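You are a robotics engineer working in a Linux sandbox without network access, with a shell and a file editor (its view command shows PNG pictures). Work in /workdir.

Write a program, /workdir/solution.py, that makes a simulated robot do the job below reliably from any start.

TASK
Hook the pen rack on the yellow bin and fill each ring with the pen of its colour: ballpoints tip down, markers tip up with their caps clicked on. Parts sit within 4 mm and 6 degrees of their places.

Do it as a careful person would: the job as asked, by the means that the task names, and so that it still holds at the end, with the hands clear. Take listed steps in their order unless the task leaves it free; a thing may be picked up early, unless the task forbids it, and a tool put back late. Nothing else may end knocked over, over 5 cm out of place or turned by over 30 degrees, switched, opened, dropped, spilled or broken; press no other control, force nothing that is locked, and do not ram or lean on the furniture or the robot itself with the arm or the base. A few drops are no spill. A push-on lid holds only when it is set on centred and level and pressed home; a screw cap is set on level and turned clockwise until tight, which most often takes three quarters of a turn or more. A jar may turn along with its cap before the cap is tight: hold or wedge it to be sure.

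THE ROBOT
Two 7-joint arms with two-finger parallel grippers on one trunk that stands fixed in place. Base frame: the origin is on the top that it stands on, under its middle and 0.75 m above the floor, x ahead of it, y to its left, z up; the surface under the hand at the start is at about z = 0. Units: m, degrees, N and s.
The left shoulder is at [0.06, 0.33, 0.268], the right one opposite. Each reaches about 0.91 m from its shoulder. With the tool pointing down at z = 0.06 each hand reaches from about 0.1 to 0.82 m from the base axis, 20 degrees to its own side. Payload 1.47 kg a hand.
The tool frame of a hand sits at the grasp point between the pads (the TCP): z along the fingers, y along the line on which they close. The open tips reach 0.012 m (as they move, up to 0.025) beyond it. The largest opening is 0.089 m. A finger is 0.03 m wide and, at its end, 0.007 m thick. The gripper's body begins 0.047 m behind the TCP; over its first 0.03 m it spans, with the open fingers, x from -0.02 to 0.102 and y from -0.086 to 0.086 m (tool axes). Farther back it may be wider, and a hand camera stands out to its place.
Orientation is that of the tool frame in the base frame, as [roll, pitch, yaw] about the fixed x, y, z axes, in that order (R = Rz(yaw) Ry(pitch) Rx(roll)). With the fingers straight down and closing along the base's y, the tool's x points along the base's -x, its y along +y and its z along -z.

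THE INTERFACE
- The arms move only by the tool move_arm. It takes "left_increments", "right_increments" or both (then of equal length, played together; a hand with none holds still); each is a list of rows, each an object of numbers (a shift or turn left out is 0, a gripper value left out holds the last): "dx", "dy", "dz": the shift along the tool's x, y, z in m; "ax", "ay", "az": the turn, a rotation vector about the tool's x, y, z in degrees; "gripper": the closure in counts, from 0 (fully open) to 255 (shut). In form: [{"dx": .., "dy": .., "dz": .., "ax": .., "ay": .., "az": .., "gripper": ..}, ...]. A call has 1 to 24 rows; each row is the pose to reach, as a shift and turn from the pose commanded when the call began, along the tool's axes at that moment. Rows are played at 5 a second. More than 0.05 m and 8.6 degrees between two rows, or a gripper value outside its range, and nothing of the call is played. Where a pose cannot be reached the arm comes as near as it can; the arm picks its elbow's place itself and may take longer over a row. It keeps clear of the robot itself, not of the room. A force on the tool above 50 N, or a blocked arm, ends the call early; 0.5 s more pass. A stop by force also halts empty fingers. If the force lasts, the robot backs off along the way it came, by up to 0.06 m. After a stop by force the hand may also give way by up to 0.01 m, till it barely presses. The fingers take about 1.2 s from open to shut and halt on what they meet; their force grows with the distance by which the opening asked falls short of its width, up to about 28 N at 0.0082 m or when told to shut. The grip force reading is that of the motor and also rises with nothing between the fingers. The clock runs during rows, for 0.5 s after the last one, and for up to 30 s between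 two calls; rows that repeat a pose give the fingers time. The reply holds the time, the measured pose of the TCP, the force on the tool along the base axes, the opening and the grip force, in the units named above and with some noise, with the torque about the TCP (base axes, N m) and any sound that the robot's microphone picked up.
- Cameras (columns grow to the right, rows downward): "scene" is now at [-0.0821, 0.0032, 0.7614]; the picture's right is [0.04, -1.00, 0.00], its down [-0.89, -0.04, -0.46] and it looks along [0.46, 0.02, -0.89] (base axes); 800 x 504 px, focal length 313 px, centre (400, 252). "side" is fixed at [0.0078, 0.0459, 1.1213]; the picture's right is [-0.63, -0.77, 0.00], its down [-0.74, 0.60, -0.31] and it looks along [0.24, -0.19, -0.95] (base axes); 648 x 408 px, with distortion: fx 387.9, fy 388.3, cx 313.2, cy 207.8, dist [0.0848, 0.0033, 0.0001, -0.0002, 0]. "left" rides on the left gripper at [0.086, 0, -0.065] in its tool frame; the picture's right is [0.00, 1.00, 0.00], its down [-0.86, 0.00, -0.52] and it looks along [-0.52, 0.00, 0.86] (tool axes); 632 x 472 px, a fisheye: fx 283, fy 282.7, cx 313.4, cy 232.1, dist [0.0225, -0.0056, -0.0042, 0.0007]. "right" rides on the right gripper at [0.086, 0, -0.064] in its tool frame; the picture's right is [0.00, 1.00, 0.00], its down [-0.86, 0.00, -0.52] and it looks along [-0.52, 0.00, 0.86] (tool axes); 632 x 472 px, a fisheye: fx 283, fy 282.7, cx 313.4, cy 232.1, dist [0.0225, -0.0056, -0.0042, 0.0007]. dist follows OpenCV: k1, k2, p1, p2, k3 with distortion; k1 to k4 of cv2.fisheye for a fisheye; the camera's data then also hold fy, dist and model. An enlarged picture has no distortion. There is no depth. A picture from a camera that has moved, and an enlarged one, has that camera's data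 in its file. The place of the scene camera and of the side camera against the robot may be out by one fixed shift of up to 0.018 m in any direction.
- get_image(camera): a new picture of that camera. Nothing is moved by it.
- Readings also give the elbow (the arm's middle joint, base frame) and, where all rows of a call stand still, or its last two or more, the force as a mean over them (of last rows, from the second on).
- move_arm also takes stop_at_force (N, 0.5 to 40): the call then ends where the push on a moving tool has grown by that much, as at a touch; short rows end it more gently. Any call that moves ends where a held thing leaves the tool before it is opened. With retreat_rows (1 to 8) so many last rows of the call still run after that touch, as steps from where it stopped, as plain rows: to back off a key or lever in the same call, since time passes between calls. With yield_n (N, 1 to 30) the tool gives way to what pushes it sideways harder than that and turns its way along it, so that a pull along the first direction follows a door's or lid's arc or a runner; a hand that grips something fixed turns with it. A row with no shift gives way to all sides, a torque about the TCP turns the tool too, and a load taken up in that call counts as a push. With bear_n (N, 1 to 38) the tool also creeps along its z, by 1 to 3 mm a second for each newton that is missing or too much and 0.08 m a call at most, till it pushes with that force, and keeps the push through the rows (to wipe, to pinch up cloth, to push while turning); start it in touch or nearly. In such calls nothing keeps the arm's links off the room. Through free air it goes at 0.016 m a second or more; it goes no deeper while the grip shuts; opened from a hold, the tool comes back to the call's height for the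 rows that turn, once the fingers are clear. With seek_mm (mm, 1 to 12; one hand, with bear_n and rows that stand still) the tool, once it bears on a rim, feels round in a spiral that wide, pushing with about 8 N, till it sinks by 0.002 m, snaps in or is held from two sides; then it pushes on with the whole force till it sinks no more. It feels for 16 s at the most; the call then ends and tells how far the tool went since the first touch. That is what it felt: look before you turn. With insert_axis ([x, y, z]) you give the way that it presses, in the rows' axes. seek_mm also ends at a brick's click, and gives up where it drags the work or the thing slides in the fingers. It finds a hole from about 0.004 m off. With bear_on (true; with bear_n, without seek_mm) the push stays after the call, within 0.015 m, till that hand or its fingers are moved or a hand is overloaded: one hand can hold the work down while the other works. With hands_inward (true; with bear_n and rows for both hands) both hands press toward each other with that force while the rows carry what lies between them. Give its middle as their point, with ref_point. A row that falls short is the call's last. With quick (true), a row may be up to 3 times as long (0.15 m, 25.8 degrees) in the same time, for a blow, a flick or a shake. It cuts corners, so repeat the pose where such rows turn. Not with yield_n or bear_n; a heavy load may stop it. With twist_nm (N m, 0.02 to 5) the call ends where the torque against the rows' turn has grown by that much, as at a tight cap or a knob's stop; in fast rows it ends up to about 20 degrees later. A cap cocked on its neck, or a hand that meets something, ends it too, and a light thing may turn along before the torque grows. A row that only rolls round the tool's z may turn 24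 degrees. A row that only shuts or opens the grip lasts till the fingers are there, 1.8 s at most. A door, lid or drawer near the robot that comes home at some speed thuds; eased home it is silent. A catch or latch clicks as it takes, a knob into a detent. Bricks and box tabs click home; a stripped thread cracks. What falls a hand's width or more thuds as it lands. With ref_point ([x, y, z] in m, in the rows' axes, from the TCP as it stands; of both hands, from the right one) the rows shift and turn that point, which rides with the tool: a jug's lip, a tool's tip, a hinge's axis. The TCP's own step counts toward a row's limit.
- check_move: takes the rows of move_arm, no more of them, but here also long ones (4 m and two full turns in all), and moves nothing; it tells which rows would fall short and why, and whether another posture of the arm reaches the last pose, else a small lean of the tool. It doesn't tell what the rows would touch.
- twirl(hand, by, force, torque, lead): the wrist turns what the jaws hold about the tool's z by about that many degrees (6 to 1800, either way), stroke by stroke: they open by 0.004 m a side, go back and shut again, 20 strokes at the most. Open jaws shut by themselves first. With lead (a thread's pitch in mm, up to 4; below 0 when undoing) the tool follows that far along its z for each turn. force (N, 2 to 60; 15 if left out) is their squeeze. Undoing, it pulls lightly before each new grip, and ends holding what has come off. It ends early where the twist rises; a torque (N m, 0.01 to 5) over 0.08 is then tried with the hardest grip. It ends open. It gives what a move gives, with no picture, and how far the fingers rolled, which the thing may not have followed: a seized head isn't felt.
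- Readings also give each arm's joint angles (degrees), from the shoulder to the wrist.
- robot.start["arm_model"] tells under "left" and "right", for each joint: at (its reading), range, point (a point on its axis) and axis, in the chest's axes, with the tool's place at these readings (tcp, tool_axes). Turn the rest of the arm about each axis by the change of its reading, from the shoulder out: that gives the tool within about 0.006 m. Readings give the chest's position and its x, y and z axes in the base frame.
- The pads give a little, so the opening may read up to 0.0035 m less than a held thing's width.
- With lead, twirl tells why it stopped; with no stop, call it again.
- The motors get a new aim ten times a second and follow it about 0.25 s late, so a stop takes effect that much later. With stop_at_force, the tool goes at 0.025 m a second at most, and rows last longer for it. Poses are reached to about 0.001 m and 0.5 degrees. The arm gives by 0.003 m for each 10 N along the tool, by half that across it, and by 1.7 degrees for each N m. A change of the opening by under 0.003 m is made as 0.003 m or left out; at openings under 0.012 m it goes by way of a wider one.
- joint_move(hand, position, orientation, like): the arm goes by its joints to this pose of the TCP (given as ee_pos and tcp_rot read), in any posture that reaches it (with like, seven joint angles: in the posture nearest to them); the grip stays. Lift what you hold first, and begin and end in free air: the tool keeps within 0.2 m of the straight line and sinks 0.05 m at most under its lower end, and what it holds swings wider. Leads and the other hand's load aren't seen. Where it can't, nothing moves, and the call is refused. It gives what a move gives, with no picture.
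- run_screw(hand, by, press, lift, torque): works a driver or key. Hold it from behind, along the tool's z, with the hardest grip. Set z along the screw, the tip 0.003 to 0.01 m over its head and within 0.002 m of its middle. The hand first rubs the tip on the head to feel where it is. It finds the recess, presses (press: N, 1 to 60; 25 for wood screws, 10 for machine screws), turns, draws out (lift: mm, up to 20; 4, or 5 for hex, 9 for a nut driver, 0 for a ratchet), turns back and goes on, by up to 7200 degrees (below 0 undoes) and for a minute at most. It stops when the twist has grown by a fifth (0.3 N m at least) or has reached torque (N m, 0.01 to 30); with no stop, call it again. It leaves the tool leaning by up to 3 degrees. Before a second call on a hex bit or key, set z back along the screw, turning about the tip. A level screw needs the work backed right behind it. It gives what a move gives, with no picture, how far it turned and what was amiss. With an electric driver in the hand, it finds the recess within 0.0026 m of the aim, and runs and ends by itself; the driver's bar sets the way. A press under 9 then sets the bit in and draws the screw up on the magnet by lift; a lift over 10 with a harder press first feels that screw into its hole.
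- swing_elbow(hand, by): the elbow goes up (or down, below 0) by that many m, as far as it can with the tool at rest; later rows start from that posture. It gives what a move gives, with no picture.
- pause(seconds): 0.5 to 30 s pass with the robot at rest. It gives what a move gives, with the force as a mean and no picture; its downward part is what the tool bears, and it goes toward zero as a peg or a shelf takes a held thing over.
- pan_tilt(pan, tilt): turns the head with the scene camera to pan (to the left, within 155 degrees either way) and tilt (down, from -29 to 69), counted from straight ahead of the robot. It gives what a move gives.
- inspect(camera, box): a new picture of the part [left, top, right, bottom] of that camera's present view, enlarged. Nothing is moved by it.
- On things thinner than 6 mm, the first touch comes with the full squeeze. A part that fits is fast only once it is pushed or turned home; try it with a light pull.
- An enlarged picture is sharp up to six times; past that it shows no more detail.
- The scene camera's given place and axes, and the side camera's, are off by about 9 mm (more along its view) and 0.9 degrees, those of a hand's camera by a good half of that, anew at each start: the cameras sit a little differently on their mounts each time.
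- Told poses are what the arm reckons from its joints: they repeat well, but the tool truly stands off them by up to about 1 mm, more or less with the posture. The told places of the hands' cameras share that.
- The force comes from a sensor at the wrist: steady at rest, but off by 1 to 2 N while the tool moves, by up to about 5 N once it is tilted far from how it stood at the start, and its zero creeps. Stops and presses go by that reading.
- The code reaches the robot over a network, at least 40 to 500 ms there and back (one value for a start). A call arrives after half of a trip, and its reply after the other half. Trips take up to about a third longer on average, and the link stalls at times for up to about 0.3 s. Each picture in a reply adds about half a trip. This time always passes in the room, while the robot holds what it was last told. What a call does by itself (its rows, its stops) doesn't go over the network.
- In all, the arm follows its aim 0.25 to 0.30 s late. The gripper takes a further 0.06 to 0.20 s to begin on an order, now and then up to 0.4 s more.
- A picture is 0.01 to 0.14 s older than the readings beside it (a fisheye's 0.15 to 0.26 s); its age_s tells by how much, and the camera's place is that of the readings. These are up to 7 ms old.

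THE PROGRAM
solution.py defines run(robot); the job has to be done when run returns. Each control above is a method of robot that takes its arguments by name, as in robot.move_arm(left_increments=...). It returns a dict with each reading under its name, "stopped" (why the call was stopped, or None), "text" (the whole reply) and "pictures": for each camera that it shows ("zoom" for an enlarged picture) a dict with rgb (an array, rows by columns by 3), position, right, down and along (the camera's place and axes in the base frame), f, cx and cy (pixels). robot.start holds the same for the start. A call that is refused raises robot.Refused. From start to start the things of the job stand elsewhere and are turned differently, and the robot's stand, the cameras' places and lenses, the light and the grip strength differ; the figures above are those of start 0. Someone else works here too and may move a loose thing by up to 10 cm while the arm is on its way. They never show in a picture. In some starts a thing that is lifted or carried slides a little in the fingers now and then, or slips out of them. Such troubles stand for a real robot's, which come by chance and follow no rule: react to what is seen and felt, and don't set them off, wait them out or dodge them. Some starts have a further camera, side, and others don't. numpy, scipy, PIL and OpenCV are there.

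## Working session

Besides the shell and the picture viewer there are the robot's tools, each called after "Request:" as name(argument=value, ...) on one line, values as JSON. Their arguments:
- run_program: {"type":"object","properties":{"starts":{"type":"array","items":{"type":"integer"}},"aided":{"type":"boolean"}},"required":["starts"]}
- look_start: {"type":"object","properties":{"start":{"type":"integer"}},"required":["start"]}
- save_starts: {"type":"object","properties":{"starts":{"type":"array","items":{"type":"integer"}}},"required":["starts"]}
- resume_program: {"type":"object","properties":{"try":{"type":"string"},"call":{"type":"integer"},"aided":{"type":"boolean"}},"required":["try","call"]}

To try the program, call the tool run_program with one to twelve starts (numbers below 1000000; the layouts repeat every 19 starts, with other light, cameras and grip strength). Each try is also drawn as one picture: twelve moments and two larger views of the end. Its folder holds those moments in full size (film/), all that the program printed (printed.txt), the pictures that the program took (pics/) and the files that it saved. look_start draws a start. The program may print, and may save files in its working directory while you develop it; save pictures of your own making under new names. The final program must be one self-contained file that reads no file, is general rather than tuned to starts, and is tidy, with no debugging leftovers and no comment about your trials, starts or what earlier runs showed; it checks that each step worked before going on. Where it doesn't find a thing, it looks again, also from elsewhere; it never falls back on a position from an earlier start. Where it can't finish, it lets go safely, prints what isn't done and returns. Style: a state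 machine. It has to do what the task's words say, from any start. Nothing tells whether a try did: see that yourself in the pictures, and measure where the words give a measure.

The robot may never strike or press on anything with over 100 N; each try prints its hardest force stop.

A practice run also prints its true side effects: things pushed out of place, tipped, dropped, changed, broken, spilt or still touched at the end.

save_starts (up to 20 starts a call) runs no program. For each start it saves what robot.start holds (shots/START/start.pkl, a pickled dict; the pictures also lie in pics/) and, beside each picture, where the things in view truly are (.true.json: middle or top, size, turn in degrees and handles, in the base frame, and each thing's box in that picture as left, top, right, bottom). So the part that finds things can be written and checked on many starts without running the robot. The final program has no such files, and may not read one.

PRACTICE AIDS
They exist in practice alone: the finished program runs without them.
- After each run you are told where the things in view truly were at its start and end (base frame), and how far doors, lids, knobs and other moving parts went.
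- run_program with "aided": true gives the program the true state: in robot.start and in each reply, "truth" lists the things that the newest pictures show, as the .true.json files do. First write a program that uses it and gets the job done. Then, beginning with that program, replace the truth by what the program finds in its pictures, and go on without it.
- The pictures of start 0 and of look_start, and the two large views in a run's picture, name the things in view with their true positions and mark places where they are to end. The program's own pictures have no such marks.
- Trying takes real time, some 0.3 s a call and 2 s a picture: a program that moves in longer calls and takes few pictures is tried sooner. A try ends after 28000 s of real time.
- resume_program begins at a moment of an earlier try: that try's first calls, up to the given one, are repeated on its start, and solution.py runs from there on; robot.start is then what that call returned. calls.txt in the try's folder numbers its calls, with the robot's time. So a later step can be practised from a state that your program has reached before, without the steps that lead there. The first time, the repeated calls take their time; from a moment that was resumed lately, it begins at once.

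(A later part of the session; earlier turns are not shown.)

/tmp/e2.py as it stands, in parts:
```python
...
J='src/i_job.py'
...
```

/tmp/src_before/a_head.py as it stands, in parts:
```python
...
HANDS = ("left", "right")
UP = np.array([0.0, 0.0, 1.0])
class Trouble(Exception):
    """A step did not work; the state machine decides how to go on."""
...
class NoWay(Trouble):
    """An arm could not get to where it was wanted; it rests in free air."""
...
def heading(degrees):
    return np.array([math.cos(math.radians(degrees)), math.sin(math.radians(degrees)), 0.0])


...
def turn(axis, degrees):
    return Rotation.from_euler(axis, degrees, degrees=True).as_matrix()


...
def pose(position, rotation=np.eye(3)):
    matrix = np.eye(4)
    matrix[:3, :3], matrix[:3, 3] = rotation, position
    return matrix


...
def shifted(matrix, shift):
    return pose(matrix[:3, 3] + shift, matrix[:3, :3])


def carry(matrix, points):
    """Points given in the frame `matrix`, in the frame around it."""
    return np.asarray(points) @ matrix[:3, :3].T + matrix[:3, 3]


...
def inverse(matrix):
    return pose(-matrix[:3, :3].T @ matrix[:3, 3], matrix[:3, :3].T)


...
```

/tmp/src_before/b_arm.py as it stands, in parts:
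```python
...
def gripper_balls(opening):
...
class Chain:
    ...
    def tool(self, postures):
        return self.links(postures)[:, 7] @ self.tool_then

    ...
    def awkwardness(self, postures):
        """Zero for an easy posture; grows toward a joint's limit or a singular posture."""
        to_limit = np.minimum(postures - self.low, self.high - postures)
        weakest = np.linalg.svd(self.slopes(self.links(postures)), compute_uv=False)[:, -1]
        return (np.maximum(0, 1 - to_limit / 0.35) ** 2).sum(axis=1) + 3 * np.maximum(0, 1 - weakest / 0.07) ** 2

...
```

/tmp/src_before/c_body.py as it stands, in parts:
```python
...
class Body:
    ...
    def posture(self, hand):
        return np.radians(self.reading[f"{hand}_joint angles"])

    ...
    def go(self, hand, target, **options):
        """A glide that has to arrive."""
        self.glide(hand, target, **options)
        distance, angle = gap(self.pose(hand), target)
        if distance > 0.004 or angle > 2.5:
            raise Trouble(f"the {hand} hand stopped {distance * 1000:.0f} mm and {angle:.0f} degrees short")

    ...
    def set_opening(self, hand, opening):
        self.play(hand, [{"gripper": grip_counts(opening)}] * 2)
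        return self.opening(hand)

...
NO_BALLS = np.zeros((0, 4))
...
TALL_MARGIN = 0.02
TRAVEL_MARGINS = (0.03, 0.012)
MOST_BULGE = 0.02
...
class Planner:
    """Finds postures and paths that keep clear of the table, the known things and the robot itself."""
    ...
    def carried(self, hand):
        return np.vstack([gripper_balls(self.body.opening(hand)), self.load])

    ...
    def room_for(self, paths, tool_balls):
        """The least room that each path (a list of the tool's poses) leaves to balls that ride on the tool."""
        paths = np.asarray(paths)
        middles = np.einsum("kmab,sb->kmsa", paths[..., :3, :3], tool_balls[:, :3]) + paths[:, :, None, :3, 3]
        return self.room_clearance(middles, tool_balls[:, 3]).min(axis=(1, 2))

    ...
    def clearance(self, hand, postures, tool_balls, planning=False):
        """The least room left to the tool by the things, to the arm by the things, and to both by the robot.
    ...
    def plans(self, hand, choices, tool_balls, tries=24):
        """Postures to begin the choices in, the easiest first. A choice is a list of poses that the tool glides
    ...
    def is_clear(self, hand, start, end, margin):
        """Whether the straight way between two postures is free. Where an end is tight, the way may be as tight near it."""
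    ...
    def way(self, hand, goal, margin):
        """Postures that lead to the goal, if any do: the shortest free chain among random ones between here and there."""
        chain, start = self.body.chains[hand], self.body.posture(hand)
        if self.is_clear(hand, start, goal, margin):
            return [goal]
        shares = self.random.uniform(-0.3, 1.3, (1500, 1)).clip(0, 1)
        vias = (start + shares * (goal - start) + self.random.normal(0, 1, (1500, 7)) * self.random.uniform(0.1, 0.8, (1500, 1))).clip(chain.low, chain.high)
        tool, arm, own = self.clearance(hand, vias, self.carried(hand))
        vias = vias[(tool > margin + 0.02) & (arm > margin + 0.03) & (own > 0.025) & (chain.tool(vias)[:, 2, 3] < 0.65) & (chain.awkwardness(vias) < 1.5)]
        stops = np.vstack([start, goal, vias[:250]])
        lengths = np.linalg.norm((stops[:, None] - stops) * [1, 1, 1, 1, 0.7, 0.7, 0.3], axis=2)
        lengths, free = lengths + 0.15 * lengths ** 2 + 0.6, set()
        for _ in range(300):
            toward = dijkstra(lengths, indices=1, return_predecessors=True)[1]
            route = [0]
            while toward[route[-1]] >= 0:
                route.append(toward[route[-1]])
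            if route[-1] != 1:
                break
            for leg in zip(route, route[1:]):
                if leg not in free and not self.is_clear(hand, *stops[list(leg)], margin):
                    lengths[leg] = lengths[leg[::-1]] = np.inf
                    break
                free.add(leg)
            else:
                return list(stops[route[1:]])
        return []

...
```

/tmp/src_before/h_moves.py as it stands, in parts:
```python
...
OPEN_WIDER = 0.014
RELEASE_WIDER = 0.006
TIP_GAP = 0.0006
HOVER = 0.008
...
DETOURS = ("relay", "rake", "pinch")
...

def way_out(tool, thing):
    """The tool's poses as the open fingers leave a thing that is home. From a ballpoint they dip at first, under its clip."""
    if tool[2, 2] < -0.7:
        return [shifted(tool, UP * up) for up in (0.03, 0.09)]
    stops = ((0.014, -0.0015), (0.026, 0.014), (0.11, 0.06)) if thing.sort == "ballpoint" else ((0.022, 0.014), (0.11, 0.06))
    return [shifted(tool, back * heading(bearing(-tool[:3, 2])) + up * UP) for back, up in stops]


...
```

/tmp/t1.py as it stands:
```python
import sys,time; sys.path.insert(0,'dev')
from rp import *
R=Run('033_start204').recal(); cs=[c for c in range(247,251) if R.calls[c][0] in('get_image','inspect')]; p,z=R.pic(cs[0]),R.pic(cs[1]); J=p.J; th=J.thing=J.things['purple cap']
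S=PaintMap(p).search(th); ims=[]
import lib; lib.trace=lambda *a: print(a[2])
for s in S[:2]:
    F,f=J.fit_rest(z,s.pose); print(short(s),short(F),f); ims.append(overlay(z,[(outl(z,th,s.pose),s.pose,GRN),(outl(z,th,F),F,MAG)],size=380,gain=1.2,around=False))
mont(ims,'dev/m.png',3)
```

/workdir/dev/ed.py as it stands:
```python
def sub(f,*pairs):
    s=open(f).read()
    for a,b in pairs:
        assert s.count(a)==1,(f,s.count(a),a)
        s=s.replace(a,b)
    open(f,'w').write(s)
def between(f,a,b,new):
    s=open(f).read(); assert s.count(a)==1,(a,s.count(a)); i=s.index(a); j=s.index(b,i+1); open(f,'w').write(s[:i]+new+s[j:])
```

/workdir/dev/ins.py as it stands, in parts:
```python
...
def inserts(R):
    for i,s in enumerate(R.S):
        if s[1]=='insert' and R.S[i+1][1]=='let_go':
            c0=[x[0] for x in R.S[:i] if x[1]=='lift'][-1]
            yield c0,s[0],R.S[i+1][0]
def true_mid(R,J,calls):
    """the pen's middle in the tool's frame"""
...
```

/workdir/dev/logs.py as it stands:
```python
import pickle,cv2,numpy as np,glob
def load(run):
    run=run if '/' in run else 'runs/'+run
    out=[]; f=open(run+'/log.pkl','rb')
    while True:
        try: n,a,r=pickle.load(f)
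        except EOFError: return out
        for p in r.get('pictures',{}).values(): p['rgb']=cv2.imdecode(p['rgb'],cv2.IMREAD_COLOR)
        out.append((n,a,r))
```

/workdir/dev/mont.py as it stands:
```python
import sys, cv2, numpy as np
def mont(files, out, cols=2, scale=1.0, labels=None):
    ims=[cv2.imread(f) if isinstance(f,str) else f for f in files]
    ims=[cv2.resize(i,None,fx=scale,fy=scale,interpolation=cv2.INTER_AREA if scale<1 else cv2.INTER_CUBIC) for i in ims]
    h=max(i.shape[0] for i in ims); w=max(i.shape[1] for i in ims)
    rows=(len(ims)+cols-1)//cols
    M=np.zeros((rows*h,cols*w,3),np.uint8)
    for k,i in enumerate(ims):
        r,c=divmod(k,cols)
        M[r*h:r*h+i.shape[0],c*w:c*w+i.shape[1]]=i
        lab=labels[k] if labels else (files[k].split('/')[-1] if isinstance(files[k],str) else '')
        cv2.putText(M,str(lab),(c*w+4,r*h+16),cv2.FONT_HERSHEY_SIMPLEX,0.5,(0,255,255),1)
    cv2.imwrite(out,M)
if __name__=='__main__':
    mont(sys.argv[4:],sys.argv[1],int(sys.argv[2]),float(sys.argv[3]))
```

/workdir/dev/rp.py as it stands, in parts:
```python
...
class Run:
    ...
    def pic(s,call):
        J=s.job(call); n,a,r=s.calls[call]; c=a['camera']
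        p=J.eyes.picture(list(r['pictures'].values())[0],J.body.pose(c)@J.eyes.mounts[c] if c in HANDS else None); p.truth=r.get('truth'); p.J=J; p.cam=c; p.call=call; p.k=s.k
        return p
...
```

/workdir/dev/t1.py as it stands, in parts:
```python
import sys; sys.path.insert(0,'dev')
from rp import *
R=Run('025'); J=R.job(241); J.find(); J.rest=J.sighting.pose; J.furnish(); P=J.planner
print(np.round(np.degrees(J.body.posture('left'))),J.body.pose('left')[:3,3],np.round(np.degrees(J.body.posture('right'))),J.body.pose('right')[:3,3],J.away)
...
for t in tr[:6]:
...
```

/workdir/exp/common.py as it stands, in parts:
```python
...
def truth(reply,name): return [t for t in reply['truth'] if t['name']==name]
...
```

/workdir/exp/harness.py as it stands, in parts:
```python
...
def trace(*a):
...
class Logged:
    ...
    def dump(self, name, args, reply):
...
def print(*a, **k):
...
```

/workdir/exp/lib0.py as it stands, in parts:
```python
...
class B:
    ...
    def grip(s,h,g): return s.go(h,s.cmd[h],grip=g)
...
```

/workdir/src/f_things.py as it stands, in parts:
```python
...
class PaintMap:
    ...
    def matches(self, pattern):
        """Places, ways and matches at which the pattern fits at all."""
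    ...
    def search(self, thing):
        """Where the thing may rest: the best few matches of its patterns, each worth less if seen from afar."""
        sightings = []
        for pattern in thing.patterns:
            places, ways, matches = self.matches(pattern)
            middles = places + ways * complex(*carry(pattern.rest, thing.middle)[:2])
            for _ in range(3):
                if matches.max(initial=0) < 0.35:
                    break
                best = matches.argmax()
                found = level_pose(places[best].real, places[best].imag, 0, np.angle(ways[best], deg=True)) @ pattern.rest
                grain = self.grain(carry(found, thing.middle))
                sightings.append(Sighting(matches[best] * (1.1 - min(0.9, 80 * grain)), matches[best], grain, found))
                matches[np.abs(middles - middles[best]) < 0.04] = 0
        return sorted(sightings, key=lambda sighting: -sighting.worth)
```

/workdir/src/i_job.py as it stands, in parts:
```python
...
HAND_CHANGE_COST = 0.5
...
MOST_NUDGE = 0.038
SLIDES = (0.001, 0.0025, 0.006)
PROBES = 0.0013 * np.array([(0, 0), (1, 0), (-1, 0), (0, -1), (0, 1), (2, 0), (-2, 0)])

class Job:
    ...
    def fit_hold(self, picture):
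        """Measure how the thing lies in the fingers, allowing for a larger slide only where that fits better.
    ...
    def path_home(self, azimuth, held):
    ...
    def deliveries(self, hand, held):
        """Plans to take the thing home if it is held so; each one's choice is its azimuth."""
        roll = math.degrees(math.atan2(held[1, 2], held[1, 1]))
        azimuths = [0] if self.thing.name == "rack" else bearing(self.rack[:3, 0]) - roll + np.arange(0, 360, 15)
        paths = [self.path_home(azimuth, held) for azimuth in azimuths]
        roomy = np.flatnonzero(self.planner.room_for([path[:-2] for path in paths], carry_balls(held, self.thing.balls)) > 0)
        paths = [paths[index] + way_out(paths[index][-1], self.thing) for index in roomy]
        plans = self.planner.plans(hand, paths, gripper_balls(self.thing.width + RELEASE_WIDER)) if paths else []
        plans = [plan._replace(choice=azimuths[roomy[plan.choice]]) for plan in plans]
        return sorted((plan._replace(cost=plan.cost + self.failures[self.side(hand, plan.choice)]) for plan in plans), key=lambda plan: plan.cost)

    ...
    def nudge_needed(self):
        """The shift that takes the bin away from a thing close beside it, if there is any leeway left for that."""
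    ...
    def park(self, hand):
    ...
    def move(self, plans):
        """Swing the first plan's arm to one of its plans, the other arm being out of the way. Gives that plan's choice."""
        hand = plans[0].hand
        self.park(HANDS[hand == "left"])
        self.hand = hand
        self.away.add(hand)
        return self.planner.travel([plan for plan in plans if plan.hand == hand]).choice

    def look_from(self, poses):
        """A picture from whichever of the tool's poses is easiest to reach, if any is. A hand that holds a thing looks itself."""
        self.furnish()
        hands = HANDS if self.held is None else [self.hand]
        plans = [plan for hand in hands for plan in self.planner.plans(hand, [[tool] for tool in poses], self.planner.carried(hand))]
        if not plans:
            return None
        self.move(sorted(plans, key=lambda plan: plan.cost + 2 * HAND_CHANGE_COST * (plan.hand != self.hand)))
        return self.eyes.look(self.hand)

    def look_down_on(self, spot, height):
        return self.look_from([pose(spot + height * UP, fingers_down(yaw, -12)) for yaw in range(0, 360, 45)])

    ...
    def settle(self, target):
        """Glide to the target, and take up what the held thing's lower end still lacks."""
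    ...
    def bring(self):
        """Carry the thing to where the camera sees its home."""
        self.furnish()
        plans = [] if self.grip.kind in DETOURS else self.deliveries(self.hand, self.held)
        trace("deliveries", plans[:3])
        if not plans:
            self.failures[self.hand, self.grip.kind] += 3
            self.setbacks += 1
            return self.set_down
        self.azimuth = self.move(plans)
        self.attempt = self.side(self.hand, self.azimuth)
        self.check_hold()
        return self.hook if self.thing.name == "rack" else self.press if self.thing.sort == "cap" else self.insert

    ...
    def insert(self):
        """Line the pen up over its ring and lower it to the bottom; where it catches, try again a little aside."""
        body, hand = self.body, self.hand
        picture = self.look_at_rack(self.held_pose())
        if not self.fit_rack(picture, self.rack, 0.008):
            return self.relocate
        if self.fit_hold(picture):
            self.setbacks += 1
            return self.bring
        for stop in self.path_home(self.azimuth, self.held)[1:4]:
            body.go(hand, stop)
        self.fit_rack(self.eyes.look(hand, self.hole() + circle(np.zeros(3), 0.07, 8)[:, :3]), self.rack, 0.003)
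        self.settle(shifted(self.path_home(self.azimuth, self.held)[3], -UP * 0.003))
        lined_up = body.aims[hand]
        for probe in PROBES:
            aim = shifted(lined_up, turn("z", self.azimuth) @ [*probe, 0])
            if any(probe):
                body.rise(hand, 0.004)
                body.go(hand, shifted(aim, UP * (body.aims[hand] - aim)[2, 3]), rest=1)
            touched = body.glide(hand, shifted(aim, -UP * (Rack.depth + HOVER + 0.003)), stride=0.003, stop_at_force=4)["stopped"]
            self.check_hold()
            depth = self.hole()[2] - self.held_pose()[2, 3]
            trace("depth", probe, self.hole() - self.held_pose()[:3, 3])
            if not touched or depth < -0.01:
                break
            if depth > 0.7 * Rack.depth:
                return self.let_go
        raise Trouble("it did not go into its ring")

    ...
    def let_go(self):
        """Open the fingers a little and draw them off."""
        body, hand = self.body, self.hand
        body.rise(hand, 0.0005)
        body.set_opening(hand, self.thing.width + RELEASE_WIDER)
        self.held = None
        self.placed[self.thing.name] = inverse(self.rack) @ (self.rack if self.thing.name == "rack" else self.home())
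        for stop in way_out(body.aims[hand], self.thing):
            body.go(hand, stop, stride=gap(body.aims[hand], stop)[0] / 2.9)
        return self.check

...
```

```bash
cd /workdir; cat > /tmp/e6.py <<'EOF'
import sys; sys.path.insert(0,'dev')
from ed import *
sub('src/f_things.py',('''                best = matches.argmax()
''','''                around = np.abs(middles - middles[matches.argmax()]) < 0.04
                alike = np.flatnonzero(around & (matches > matches.max() - 0.02))
                best = alike[np.abs(middles[alike] - middles[alike].mean()).argmin()]
'''),('''                matches[np.abs(middles - middles[best]) < 0.04] = 0''','''                matches[around] = 0'''))
EOF
python3 /tmp/e6.py; timeout 100 python3 /tmp/t1.py | cut -c1-200; cat > dev/hold3.py <<'EOF'
"""hold fit variants against truth, for pens"""
import sys; sys.path.insert(0,'dev')
from ins import *
import lib
V={'now':None,'notext':{'red':(0,129.5,139),'blue':(0,129.5,139)},'geo':{'red':(0,16,50,129.5,139),'blue':(0,16,50,129.5,139)}}
for name in sys.argv[1:]:
    R=Run(name)
    for c0,c1,c2 in inserts(R):
        c=[c for c in range(c1+1,c2) if R.calls[c][0]=='inspect'][0]; p=R.pic(c); J=p.J; th=J.thing=J.things[J.thing.name]
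        if th.name not in('red','blue','black','clear','white'): continue
        if not hasattr(J,'tall'): J.tall=NO_BALLS
        held=J.held.copy(); M=true_mid(R,J,range(c1,c1+8)).mean(0); out=f"{R.name[:3]}/{R.k} {th.name:6s} raw z={carry(inverse(held),M)[2]*1000:4.1f}"
        for v,marks in V.items():
            if marks and th.name not in marks: continue
            if marks: th.marks=np.array(marks[th.name])/1000
            out+=f" | {v}"
            for sl in ((0.001,0.0025,0.006),(0.0004,0.0025,0.006)):
                lib.SLIDES=sl; J.held=held.copy(); J.fit_hold(p); d=inverse(held)@J.held
                out+=f" z={carry(inverse(J.held),M)[2]*1000:4.1f} p={math.degrees(d[2,0]):4.1f};"
        print(out,flush=True)
EOF
(timeout 560 python3 dev/hold3.py 033_start204 033_start207 032_start8  > /tmp/x1.txt 2>&1 &); timeout 560 python3 dev/hold3.py 033_start201 033_start198 032_start9  > /tmp/x2.txt 2>&1; sleep 5; cat /tmp/x1.txt /tmp/x2.txt | sort -s -k2,2
```

```text
[np.float64(1.0), np.float64(1.0), np.float64(1.0), np.float64(1.0)]
(worth=1.0339 match=1.0000 grain=0.0008 pose=<[ 509.3 -149.8    0. ] rv[ 15.7 -89.   15.7] yaw20.0>) <[ 508.9 -148.9    0. ] rv[ 15.7 -89.   15.7] yaw20.0> 1.0
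[np.float64(0.6), np.float64(0.6), np.float64(0.6), np.float64(0.6), np.float64(0.65), np.float64(0.65), np.float64(0.65), np.float64(0.65)]
(worth=0.9071 match=0.8842 grain=0.0009 pose=<[ 522.7 -153.7    8.8] rv[  0.   0. 160.] yaw160.0>) <[ 491.2 -141.5    8.8] rv[  0.    0.  -23.1] yaw-23.1> 0.65
033/204 black  raw z= 0.1 | now z= 1.1 p=-0.2; z= 0.9 p= 0.0;
033/207 black  raw z=-0.6 | now z= 0.7 p=-0.2; z= 0.2 p= 0.1;
032/8 black  raw z=-1.1 | now z= 0.2 p= 0.1; z=-0.1 p= 0.3;
033/201 black  raw z= 0.9 | now z= 1.7 p=-0.3; z= 1.3 p= 0.0;
033/198 black  raw z= 0.3 | now z= 1.0 p=-0.2; z= 0.6 p= 0.0;
032/9 black  raw z=-0.3 | now z= 1.3 p=-0.5; z= 0.6 p= 0.0;
033/204 blue   raw z=-0.6 | now z=-0.9 p=-1.1; z=-0.9 p=-0.9; | notext z=-1.2 p=-1.1; z=-1.0 p=-1.0; | geo z=-1.2 p=-1.0; z=-1.1 p=-0.9;
033/207 blue   raw z=-2.1 | now z=-1.4 p= 0.2; z=-1.8 p= 0.3; | notext z=-1.9 p= 0.8; z=-2.3 p=-0.1; | geo z=-2.2 p=-0.3; z=-2.4 p=-0.1;
032/8 blue   raw z=-0.1 | now z=-0.2 p= 0.4; z=-0.2 p= 0.4; | notext z=-0.2 p= 0.4; z=-0.2 p= 0.3; | geo z=-0.5 p= 0.5; z=-0.2 p= 0.3;
033/201 blue   raw z=-0.9 | now z=-1.3 p=-0.0; z=-1.2 p=-0.1; | notext z=-1.7 p=-0.0; z=-1.3 p=-0.1; | geo z=-2.1 p=-0.6; z=-1.4 p=-0.2;
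033/198 blue   raw z=-0.3 | now z=-0.8 p= 0.2; z=-0.5 p= 0.0; | notext z=-1.1 p= 0.3; z=-0.6 p= 0.0; | geo z=-1.0 p= 0.6; z=-0.4 p= 0.1;
032/9 blue   raw z=-0.6 | now z= 0.6 p=-1.2; z=-0.4 p=-0.6; | notext z=-0.2 p=-0.8; z=-0.4 p=-0.6; | geo z= 0.3 p=-0.8; z=-0.4 p=-0.6;
033/204 clear  raw z=-0.8 | now z=-0.8 p=-0.0; z=-0.6 p=-0.2;
033/207 clear  raw z=-0.9 | now z=-0.7 p=-0.3; z=-0.8 p=-0.1;
032/8 clear  raw z=-1.2 | now z=-1.0 p= 0.2; z=-1.0 p= 0.1;
033/201 clear  raw z=-1.7 | now z=-0.9 p=-0.5; z=-1.5 p= 0.1;
033/198 clear  raw z=-0.2 | now z=-0.9 p= 0.8; z=-0.5 p= 0.4;
032/9 clear  raw z=-0.7 | now z=-0.7 p=-0.3; z=-0.7 p=-0.3;
033/204 red    raw z=-2.1 | now z=-1.9 p=-1.1; z=-1.8 p=-1.0; | notext z=-1.7 p=-1.2; z=-1.7 p=-1.0; | geo z=-1.8 p=-1.5; z=-1.9 p=-1.2;
033/207 red    raw z=-0.2 | now z=-1.5 p=-0.1; z=-0.3 p= 0.2; | notext z=-1.1 p=-0.4; z=-0.7 p=-0.3; | geo z=-1.4 p=-0.5; z=-0.6 p=-0.4;
032/8 red    raw z=-1.1 | now z=-1.3 p= 0.5; z=-1.3 p= 0.5; | notext z=-1.5 p= 0.6; z=-1.4 p= 0.5; | geo z=-2.1 p=-0.2; z=-1.7 p= 0.5;
033/201 red    raw z=-0.8 | now z=-2.5 p= 0.1; z=-0.9 p= 0.1; | notext z=-2.0 p=-0.2; z=-1.0 p= 0.2; | geo z=-2.1 p=-0.6; z=-1.3 p= 0.3;
033/198 red    raw z=-0.5 | now z=-1.7 p=-0.3; z=-0.7 p= 0.2; | notext z=-1.4 p=-0.5; z=-0.7 p= 0.2; | geo z=-1.7 p=-0.5; z=-1.2 p=-0.5;
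032/9 red    raw z=-0.1 | now z=-0.2 p=-0.2; z=-0.2 p=-0.2; | notext z=-0.7 p= 0.1; z=-0.3 p=-0.1; | geo z=-1.1 p=-0.7; z=-0.5 p=-0.1;
033/204 white  raw z=-1.8 | now z=-0.9 p=-1.4; z=-1.4 p=-0.3;
033/207 white  raw z=-0.0 | now z=-0.7 p= 0.3; z=-0.2 p=-0.0;
032/8 white  raw z=-0.1 | now z=-0.7 p= 1.0; z=-0.2 p= 0.5;
033/201 white  raw z=-1.0 | now z=-0.9 p=-0.2; z=-0.8 p=-0.2;
033/198 white  raw z=-0.0 | now z=-0.7 p= 0.2; z=-0.2 p=-0.1;
032/9 white  raw z=-0.0 | now z=-0.2 p= 0.1; z= 0.2 p=-0.2;
```

```bash
cd /workdir; cat > /tmp/e7.py <<'EOF'
import sys; sys.path.insert(0,'dev')
from ed import *
J='src/i_job.py'
sub(J,('SLIDES = (0.001, 0.0025, 0.006)','SLIDES = (0.0005, 0.0025, 0.006)'),
('PROBES = 0.0013 * np.array([(0, 0), (1, 0), (-1, 0), (0, -1), (0, 1), (2, 0), (-2, 0)])','PROBES = 0.0013 * np.array([(0.3, 0), (1.4, 0), (-0.8, 0), (0.5, -1), (0.5, 1), (2.5, 0), (-1.9, 0)])'),
('''        self.settle(shifted(self.path_home(self.azimuth, self.held)[3], -UP * 0.003))
        lined_up = body.aims[hand]
        for probe in PROBES:
            aim = shifted(lined_up, turn("z", self.azimuth) @ [*probe, 0])
            if any(probe):
''','''        self.settle(shifted(self.path_home(self.azimuth, self.held)[3], AIM_OUT * heading(self.azimuth) - 0.003 * UP))
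        lined_up = body.aims[hand]
        for probe in PROBES:
            aim = shifted(lined_up, turn("z", self.azimuth) @ [*probe, 0])
            if any(probe):
'''),
('PROBES = 0.0013 * np.array([(0.3, 0), (1.4, 0), (-0.8, 0), (0.5, -1), (0.5, 1), (2.5, 0), (-1.9, 0)])','AIM_OUT = 0.0004\nPROBES = 0.0013 * np.array([(0, 0), (1, 0), (-1, 0), (2, 0), (0, -1), (0, 1), (-2, 0)])'),
('gripper_balls(self.thing.width + RELEASE_WIDER)) if paths','gripper_balls(release_opening(self.thing))) if paths'),
('body.set_opening(hand, self.thing.width + RELEASE_WIDER)','body.set_opening(hand, release_opening(self.thing))'))
sub('src/h_moves.py',('RELEASE_WIDER = 0.006\n','OPEN_BARELY = 0.006\n'),('thing.width + RELEASE_WIDER','thing.width + OPEN_BARELY'),
('''def way_out(tool, thing):''','''def release_opening(thing):
    """A ballpoint may lean a little in its ring, and the fingers must not drag it along."""
    return thing.width + OPEN_BARELY + 0.004 * (thing.sort == "ballpoint")


def way_out(tool, thing):'''))
EOF
python3 /tmp/e7.py; grep -n RELEASE_WIDER src/* dev/*.py; sed -n 25,60p dev/feas.py
```

```text
dev/diag.py:19:        r1=J.planner.room_for(paths[:,:-4],carry_balls(held,J.thing.balls)); r2=J.planner.room_for(paths,gripper_balls(J.thing.width+RELEASE_WIDER))
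        while J.todo[0]!=os.environ['FROM']:
            J.thing=J.things[J.todo[0]]; J.placed[J.todo[0]]=inverse(J.rack)@J.home(); J.todo.pop(0)
    if os.environ.get('TR'):
        import lib; lib.Job.run.__globals__['trace']=lambda *a: a[0] in ('sighting','set down') and print('   ',*map(short,a))
    while st.__name__ not in('finish','report'):
        n=st.__name__; tag=J.thing and J.thing.name[:3]+'C'*(J.thing.sort=='cap')
        try:
            if n=='examine':
                J.held=None if J.grip.kind=='rake' else inverse(J.grip.tool); b.reading[J.hand+'_gripper_width']=J.thing.width; J.table.vacate(J.thing,J.rest); jump(J,J.rest@J.grip.tool)
                out.append(f"{tag}:{J.hand[0]}{str(J.grip.kind).replace(' ','')}"+(f"{np.degrees(np.arccos(-J.grip.tool[2,2])):.0f}" if J.grip.kind=='rake' else ''))
                st=J.drag if J.grip.kind=='rake' else J.lift
            elif n in('hook','insert','press'):
                if n!='hook': out[-1]+=f'@{wrap(J.azimuth-bearing(J.rack[:3,0])):.0f}'
                P=J.path_home(J.azimuth,J.held)
                for T in P+way_out(P[-1],J.thing): jump(J,T)
                J.held=None; J.placed[J.thing.name]=inverse(J.rack)@J.home(); J.todo.pop(0); st=J.choose
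            elif n=='nudge':
                sh=J.nudge_needed(); P=[plan for hand in HANDS for plan in J.planner.plans(hand, wall_paths(J.bin), gripper_balls(WALL_OPENING))]; out.append(f'NUDGE{len(P)}'); J.move(sorted(P,key=lambda p:p.cost)); J.nudged=J.nudged+sh; J.bin=shifted(J.bin,sh); J.rack=shifted(J.rack,sh); J.setbacks+=1; st=J.find
            elif n=='find' and (not J.table.best(J.thing.name,SURE) or J.setbacks>4): out.append(tag+':NONE'); st=J.give_up
            else:
                if n in('put_off','set_down'): out.append(tag+':'+n.upper())
                st=st()
        except Trouble as e: out.append(f'{tag}[{e}]'); J.held=None; st=J.give_up
    print(k,' '.join(out),J.swings,round(time.time()-t),flush=True)
```

```bash
cd /workdir; python3 - <<'EOF'
import sys; sys.path.insert(0,'dev')
from ed import *
sub('dev/feas.py',("            elif n=='nudge':","            elif n=='peer':\n                if J.nudge_needed() is None: raise Trouble('no hand')\n                st=J.nudge\n            elif n=='nudge':"),
("    st=J.choose\n","    st=J.choose; J.sweep_done=True\n"))
EOF
(timeout 570 python3 dev/feas.py 0 1 2 3 4 5 6 7 8 > /tmp/x1.txt 2>&1 &); timeout 570 python3 dev/feas.py 9 10 11 12 13 14 15 16 17 18 > /tmp/x2.txt 2>&1; cat /tmp/x1.txt /tmp/x2.txt
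```

```text
/workdir/dev/feas.py:39: UserWarning: Gimbal lock detected. Setting third angle to zero since it is not possible to uniquely determine all angles.
  for T in P+way_out(P[-1],J.thing): jump(J,T)
0 rac:l-90 bla:l0@141 tea:r12@0 ora:r22@6 pur:r22@0 oraC:r0@-30 purC:r0@-45 red:l16 red[the left arm found no way] whi:l0@-75 blu:r9@0 cle:lrake24 cle:r16@3 126 64
1 rac:l-90 bla:l0@161 tea:l22@-176 ora:l22@150 pur:l22@-171 oraC:r0@-15 purC:r0@105 red:r0@12 whi:r9@15 blu:r16@0 cle:lrake21 cle:r16@0 119 36
2 rac:l90 bla:l12@165 tea:r22@-15 ora:l0@150 pur:NONE oraC:r0@30 red:r0@12 whi:r9@15 blu:NONE cle:lrake21 cle:r16@-15 106 22
3 rac:r90 bla:l12@165 tea:l22@-180 ora:l12@154 pur:l12@-176 oraC:r0@-30 purC:r0@-60 red:r9@15 whi:r9@15 blu:r16@15 cle:lrake21 cle:r16@0 116 31
4 rac:l-90 bla:l0@146 tea:l22@-180 ora:l0@150 pur:l12@-176 oraC:r0@-15 purC:r-12@-90 red:r0@15 whi:r9@15 blu:r16@18 cle:lrake21 cle:r16@0 120 22
5 rac:l90 bla:l0@-144 tea:l0@-150 ora:l12@171 pur:l12@-180 oraC:l0@0 purC:l0@-45 red:l9@15 whi:l9@12 blu:l9@0 cle:lpinch cle:SET_DOWN cle:l9@-15 106 28
6 rac:l-90 bla:l0@126 tea:l22@-171 ora:r0 ora:SET_DOWN ora:l12@150 pur:l12@-176 oraC:r0@-30 purC:r0@-60 red:r0@15 whi:r9@15 blu:l0 blu:SET_DOWN blu:r9@0 cle:lrake21 cle:r0@-15 144 26
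7 rac:r-90 bla:l12@156 tea:r12@4 ora:r22@11 pur:r22@0 oraC:r0@-45 purC:r0@-75 red:r0@15 whi:r9@0 blu:r16@0 cle:lrake21 cle:r0@-15 115 22
8 rac:l90 bla:l0@-174 tea:l0@-161 ora:rrelay ora:SET_DOWN ora:lrelay ora:SET_DOWN ora:l0@165 pur:l12@-180 oraC:l0@-15 purC:l0@-45 red:l9@15 whi:lrelay whi:SET_DOWN whi:r9@15 blu:l9@0 NUDGE18 cle:l9@-18 136 36
/workdir/dev/feas.py:39: UserWarning: Gimbal lock detected. Setting third angle to zero since it is not possible to uniquely determine all angles.
  for T in P+way_out(P[-1],J.thing): jump(J,T)
9 rac:l90 bla:l12@165 tea:lrelay tea:SET_DOWN tea:l12@-180 ora:l12@150 pur:l12@-180 oraC:l0@-105 purC:l0@-75 red:r0@15 whi:r9@15 blu:l0 blu:SET_DOWN blu:r9@0 cle:lrake21 cle:r9@-15 135 45
10 rac:l-90 bla:l0@150 tea:r0@-126 ora:r0 ora:SET_DOWN ora:l0@150 pur:r22@0 oraC:r0@-45 purC:r0@-30 red:r0@12 whi:r16@15 blu:r16@15 cle:lrake18 cle:r16@3 138 58
11 rac:l-90 bla:l0@141 tea:r22@15 ora:rrelay ora:SET_DOWN ora:l0@165 pur:l22@-180 oraC:r0@0 purC:r0@-90 red:r0@15 whi:r9@15 blu:r9@0 cle:lrake21 cle:r9@-15 139 36
12 rac:r90 bla:l0@150 tea:l12@-165 ora:r0@-180 pur:r22@0 oraC:r0@0 purC:r0@-90 red:r9@15 whi:r9@15 blu:r16@0 cle:rrake24 cle:r16@3 118 28
13 rac:l-90 bla:l0@165 tea:l12@-180 ora:l12@150 pur:l12@-171 oraC:r0@-30 purC:r0@-45 red:r0@12 whi:r9@15 blu:r16@15 cle:lrake21 cle:r16@0 116 25
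<string>:504: UserWarning: Gimbal lock detected. Setting third angle to zero since it is not possible to uniquely determine all angles.
14 rac:r-90 bla:l0@146 tea:l22@-180 ora:l0@154 pur:r22@0 oraC:r0@-75 purC:r0@-105 red:r9@12 whi:r0@15 blu:r16@15 cle:lrake21 cle:r9@-15 127 25
15 rac:r90 bla:l0@150 tea:l12@165 ora:l12@159 pur:l12@-180 oraC:r0@-30 purC:r0@-75 red:r0@15 whi:r0@12 blu:r9@0 cle:lrake21 cle:r9@-12 136 42
16 rac:r90 bla:l0@126 tea:l22@-180 ora:r22@24 pur:r22@-9 oraC:r0@-45 purC:r0@30 red:r9@15 whi:r16@15 blu:r9@0 cle:rpinch cle:SET_DOWN cle:r9@-15 117 24
17 rac:r-90 bla:r12@176 tea:lrelay tea:SET_DOWN tea:l0@135 ora:r0@150 pur:r0@-180 oraC:r0@-165 purC:r0@-150 red:r9@-75 whi:r0 whi:SET_DOWN whi:r9 whi:SET_DOWN whi:r16 whi:SET_DOWN whi:l0 whi:SET_DOWN whi:l9 whi:SET_DOWN whi:NONE blu:r16@-30 cle:rrake21 cle:r0@-30 128 48
18 rac:r-90 bla:l12@156 tea:l22@-180 ora:r0 ora:SET_DOWN ora:l12@165 pur:l12@-171 oraC:l0@-30 purC:r0@-30 red:r0@12 whi:r9@0 blu:r9@3 cle:lrake21 cle:r16@0 136 34
```

```bash
cd /workdir; cat > /tmp/e8.py <<'EOF'
import sys; sys.path.insert(0,'dev')
from ed import *
J='src/i_job.py'
between('src/h_moves.py','def release_opening(thing):','def way_out(','')
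sub(J,('gripper_balls(release_opening(self.thing))) if paths','gripper_balls(self.thing.width + OPEN_BARELY)) if paths'),
('''        """Open the fingers a little and draw them off."""
''','''        """Open the fingers, where there is room so wide that a leaning ballpoint stays clear of them, and draw them off."""
'''),
('''        body.set_opening(hand, release_opening(self.thing))
''','''        path, opening = [body.aims[hand], *way_out(body.aims[hand], self.thing)], self.thing.width + OPEN_BARELY
        wider = (0.004, 0.002) if self.thing.sort == "ballpoint" else ()
        body.set_opening(hand, opening + next((more for more in wider if self.planner.room_for([path], gripper_balls(opening + more))[0] > 0), 0))
'''),('''        for stop in way_out(body.aims[hand], self.thing):
            body.go(hand, stop, stride=gap''','''        for stop in path[1:]:
            body.go(hand, stop, stride=gap'''))
EOF
python3 /tmp/e8.py; python3 - <<'EOF'
import pickle
T=pickle.load(open('/workdir/dev/truth.pkl','rb'))
for k in (0,2,17): print(k,{n:[round(float(x),3) for x in v] for n,v in T[k].items()})
EOF
(TR=1 timeout 300 python3 dev/feas.py 0 2>&1 | grep -v Warn | cut -c1-200 | tail -8 > /tmp/x1.txt  &); timeout 300 python3 dev/feas.py 17 2 2>&1 | grep -v Warn; cat /tmp/x1.txt
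```

```text
0 {'bin': [0.331, -0.136, -89.0], 'rack': [0.45, 0.121, 84.0], 'black': [0.155, 0.097, -64.0], 'teal': [0.073, 0.257, -60.0], 'orange': [0.085, -0.241, -9.0], 'purple': [0.156, -0.33, 0.0], 'red': [0.24, 0.195, 89.0], 'blue': [0.488, 0.274, -168.0], 'white': [0.152, -0.202, 100.0], 'clear': [0.22, -0.067, -97.0], 'orange cap': [0.376, -0.292, 0.0], 'purple cap': [0.404, -0.363, 0.0]}
2 {'bin': [0.381, -0.086, -89.0], 'rack': [0.538, 0.159, -99.0], 'black': [0.244, 0.168, -86.0], 'teal': [0.171, 0.32, -74.0], 'orange': [0.203, -0.248, 7.0], 'purple': [0.204, -0.248, 7.0], 'red': [0.246, 0.197, 65.0], 'blue': [0.247, 0.197, 65.0], 'white': [0.197, -0.184, 85.0], 'clear': [0.255, -0.056, -89.0], 'orange cap': [0.492, -0.305, 0.0], 'purple cap': [0.441, -0.301, 0.0]}
17 {'bin': [0.542, -0.286, -44.0], 'rack': [0.441, -0.032, 145.0], 'black': [0.255, -0.222, -30.0], 'teal': [0.073, -0.184, -45.0], 'orange': [0.474, -0.575, 56.0], 'purple': [0.535, -0.604, 43.0], 'red': [0.273, -0.142, 136.0], 'blue': [0.353, 0.028, -126.0], 'white': [0.453, -0.463, 141.0], 'clear': [0.408, -0.334, -47.0], 'orange cap': [0.731, -0.387, 0.0], 'purple cap': [0.71, -0.347, 0.0]}
  for T in P+way_out(P[-1],J.thing): jump(J,T)
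17 rac:r-90 bla:r12@176 tea:lrelay tea:SET_DOWN tea:l0@135 ora:r0@150 pur:r0@-180 oraC:r0@-165 purC:r0@-150 red:r9@-75 whi:r16@-30 blu:r16@-30 cle:rrake21 cle:r0@-30 106 24
2 rac:l90 bla:l12@165 tea:r22@-15 ora:l0@150 pur:NONE oraC:r0@30 red:r0@12 whi:r9@15 blu:NONE cle:lrake21 cle:r16@-15 107 25
```

```bash
cd /workdir; sleep 30; cat /tmp/x1.txt; python3 - <<'EOF'
import pickle
T=pickle.load(open('/workdir/dev/truth.pkl','rb'))
import json,glob
for f in glob.glob('/workdir/shots/2/pics/*.true.json')[:4]:
    d=json.load(open(f)); L=d if isinstance(d,list) else d.get('things',d)
    print(f[-22:],[(t['name'],t.get('centre'),t.get('yaw')) for t in L if t['name'] in('chart marker','ballpoint pen')])
EOF
```

```text
    sighting <[ 376. -292.    0.] rv[  0. -90.   0.] yaw0.0> 1 (np.float64(0.7142483453445672), 'right', 0)
    sighting <[ 404. -363.    0.] rv[  0. -90.   0.] yaw0.0> 1 (np.float64(0.35159041978515493), 'right', 0)
    sighting <[239.9 195.    5.2] rv[ 0.  0. 89.] yaw89.0> 1 (np.float64(5.8996245293689995), 'left', 16)
    sighting <[ 152.3 -202.     5.2] rv[  0.   0. 100.] yaw100.0> 1 (np.float64(3.5749803786466363), 'left', 0)
    sighting <[487.6 273.5   5.2] rv[  -0.   -0. -168.] yaw-168.0> 1 (np.float64(2.4800952730217203), 'right', 9)
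    sighting <[219.9 -67.5   5.2] rv[ -0.  -0. -97.] yaw-97.0> 1 (np.float64(12.990124600740563), 'left', 'rake')
    sighting <[180.6 -62.7   5.2] rv[ -0.  -0. -97.] yaw-97.0> 1.0000 (np.float64(5.504338323056709), 'right', 9)
0 rac:l-90 bla:l0@141 tea:r12@0 ora:r22@6 pur:r22@0 oraC:r0@-30 purC:r0@-45 red:l16 red[the left arm found no way] whi:l0@-75 blu:r9@0 cle:lrake21 cle:r9@-12 128 59
ics/000_side.true.json [('chart marker', [0.271, -0.24, 0.008], -173.0), ('chart marker', [0.216, -0.306, 0.008], 99.0), ('chart marker', [0.19, 0.255, 0.009], -74.0), ('ballpoint pen', [0.273, 0.256, 0.005], 155.0), ('ballpoint pen', [0.203, -0.119, 0.005], 175.0), ('ballpoint pen', [0.444, 0.28, 0.005], -106.0), ('ballpoint pen', [0.256, -0.121, 0.005], 1.0)]
cs/000_scene.true.json [('chart marker', [0.271, -0.24, 0.008], -173.0), ('chart marker', [0.216, -0.306, 0.008], 99.0), ('chart marker', [0.19, 0.255, 0.009], -74.0), ('ballpoint pen', [0.273, 0.256, 0.005], 155.0), ('ballpoint pen', [0.203, -0.119, 0.005], 175.0), ('ballpoint pen', [0.444, 0.28, 0.005], -106.0), ('ballpoint pen', [0.256, -0.121, 0.005], 1.0)]
cs/000_right.true.json [('chart marker', [0.271, -0.24, 0.008], -173.0), ('chart marker', [0.216, -0.306, 0.008], 99.0), ('chart marker', [0.19, 0.255, 0.009], -74.0), ('ballpoint pen', [0.273, 0.256, 0.005], 155.0), ('ballpoint pen', [0.203, -0.119, 0.005], 175.0), ('ballpoint pen', [0.444, 0.28, 0.005], -106.0), ('ballpoint pen', [0.256, -0.121, 0.005], 1.0)]
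ics/000_left.true.json [('chart marker', [0.271, -0.24, 0.008], -173.0), ('chart marker', [0.216, -0.306, 0.008], 99.0), ('chart marker', [0.19, 0.255, 0.009], -74.0), ('ballpoint pen', [0.273, 0.256, 0.005], 155.0), ('ballpoint pen', [0.203, -0.119, 0.005], 175.0), ('ballpoint pen', [0.444, 0.28, 0.005], -106.0), ('ballpoint pen', [0.256, -0.121, 0.005], 1.0)]
```

```bash
cd /workdir; cat > /tmp/t3.py <<'EOF'
import sys,warnings; warnings.simplefilter('ignore'); sys.path.insert(0,'dev'); sys.argv=['x','0']
import lib
old=lib.Planner.route
def route(self,plans):
    try: return old(self,plans)
    except lib.NoWay:
        import numpy as np
        h=plans[0].hand; s=self.body.posture(h); print('start',np.round(np.degrees(s)),np.round(self.clearance(h,s[None],self.carried(h)),3).T,self.body.pose(h)[:3,3])
        print('other',np.round(np.degrees(self.body.posture(lib.HANDS[h=='left']))))
        for p in plans[:10]: print(round(p.cost,2),p.choice,np.round(np.degrees(p.posture)),np.round(self.clearance(h,p.posture[None],self.carried(h)),3).T,np.round(self.body.chains[h].tool(p.posture[None])[0,:3,3],3))
        lib.pickle.dump((s,plans[0].posture),open('/tmp/noway.pkl','wb'))
        t,a,o=self.clearance(h,np.linspace(s,plans[0].posture,15),self.carried(h)); print(np.round([t,a,o],3))
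        raise SystemExit
lib.Planner.route=route
exec(open('dev/feas.py').read())
EOF
timeout 300 python3 /tmp/t3.py
```

```text
start [ 59. -30. -56. 148. 169. -52. -77.] [[0.045 0.16  0.073]] [0.2497 0.3049 0.1543]
other [-82. -25. -31. 105. -13.  97. 103.]
1.68 193.0 [ 65.  42.  55.  97. -77. 126. 145.] [[0.084 0.175 0.025]] [ 0.147 -0.143  0.228]
[[ 0.045  0.039  0.095  0.153  0.112  0.081  0.037  0.049  0.023  0.029  0.007 -0.001  0.01   0.041  0.084]
 [ 0.16   0.19   0.221  0.264  0.234  0.173  0.125  0.099  0.096  0.123  0.161  0.153  0.148  0.155  0.175]
 [ 0.073  0.127  0.133  0.14   0.146  0.151  0.157  0.084  0.067  0.025 -0.001 -0.002  0.024  0.026  0.025]]
```

```bash
cd /workdir; cat > /tmp/t3.py <<'EOF'
import sys,warnings,time; warnings.simplefilter('ignore'); sys.path.insert(0,'dev'); sys.argv=['x','0']
import lib, numpy as np
old=lib.Planner.route
def route(self,plans):
    try: return old(self,plans)
    except lib.NoWay:
        h=plans[0].hand; start=self.body.posture(h); goal=plans[0].posture; chain=self.body.chains[h]
        for margin in (0.03,0.012):
            shares = self.random.uniform(-0.3, 1.3, (1500, 1)).clip(0, 1)
            vias = (start + shares * (goal - start) + self.random.normal(0, 1, (1500, 7)) * self.random.uniform(0.1, 0.8, (1500, 1))).clip(chain.low, chain.high)
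            tool, arm, own = self.clearance(h, vias, self.carried(h))
            vias = vias[(tool > margin + 0.02) & (arm > margin + 0.03) & (own > 0.025) & (chain.tool(vias)[:, 2, 3] < 0.65) & (chain.awkwardness(vias) < 1.5)]
            print(len(vias)); vias=vias[:250]
            a=[self.is_clear(h,start,v,margin) for v in vias]; b=[self.is_clear(h,v,goal,margin) for v in vias]; print(margin,sum(a),sum(b),sum(np.logical_and(a,b)))
            for _ in range(3):
                t=time.time(); print(len(self.way(h,goal,margin)),round(time.time()-t,1))
        print(np.degrees(chain.low),np.degrees(chain.high),chain.awkwardness(np.array([start,goal])))
        raise SystemExit
lib.Planner.route=route
exec(open('dev/feas.py').read())
EOF
timeout 400 python3 /tmp/t3.py
```

```text
282
0.03 145 4 1
3 1.5
0 4.0
0 3.9
326
0.012 168 8 0
3 2.9
3 2.0
3 1.4
[-169. -110. -169.    3. -169.  -89. -169.] [169. 112. 169. 175. 169. 172. 169.] [1. 0.]
```

```bash
cd /workdir; cat > /tmp/e9.py <<'EOF'
import sys; sys.path.insert(0,'dev')
from ed import *
J='src/i_job.py'
sub('src/c_body.py',('TRAVEL_MARGINS = (0.03, 0.012)','TRAVEL_MARGINS = (0.03, 0.02, 0.012)'),('for _ in range(300):','for _ in range(700):'))
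sub(J,('''        hand = plans[0].hand
        self.park(HANDS''','''        if not plans:
            raise NoWay("no arm can get there")
        hand = plans[0].hand
        self.park(HANDS'''),
('''        plans = [] if self.grip.kind in DETOURS else self.deliveries(self.hand, self.held)
        trace("deliveries", plans[:3])
        if not plans:
''','''        plans = [] if self.grip.kind in DETOURS else self.deliveries(self.hand, self.held)
        trace("deliveries", plans[:3])
        try:
            self.azimuth = self.move(plans)
        except NoWay:
'''),('''        self.azimuth = self.move(plans)
        self.attempt = self.side''','''        self.attempt = self.side'''),
('''        if not plans:
            raise Trouble("the bin is in the way and out of reach")
''',''),
('''        if not plans:
            return None
        self.move(sorted(plans, key=lambda plan: plan.cost + 2 * HAND_CHANGE_COST * (plan.hand != self.hand)))
        return''','''        try:
            self.move(sorted(plans, key=lambda plan: plan.cost + 2 * HAND_CHANGE_COST * (plan.hand != self.hand)))
        except NoWay:
            return None
        return'''))
EOF
python3 /tmp/e9.py; python3 dev/build.py
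```

```text
(no output)
```

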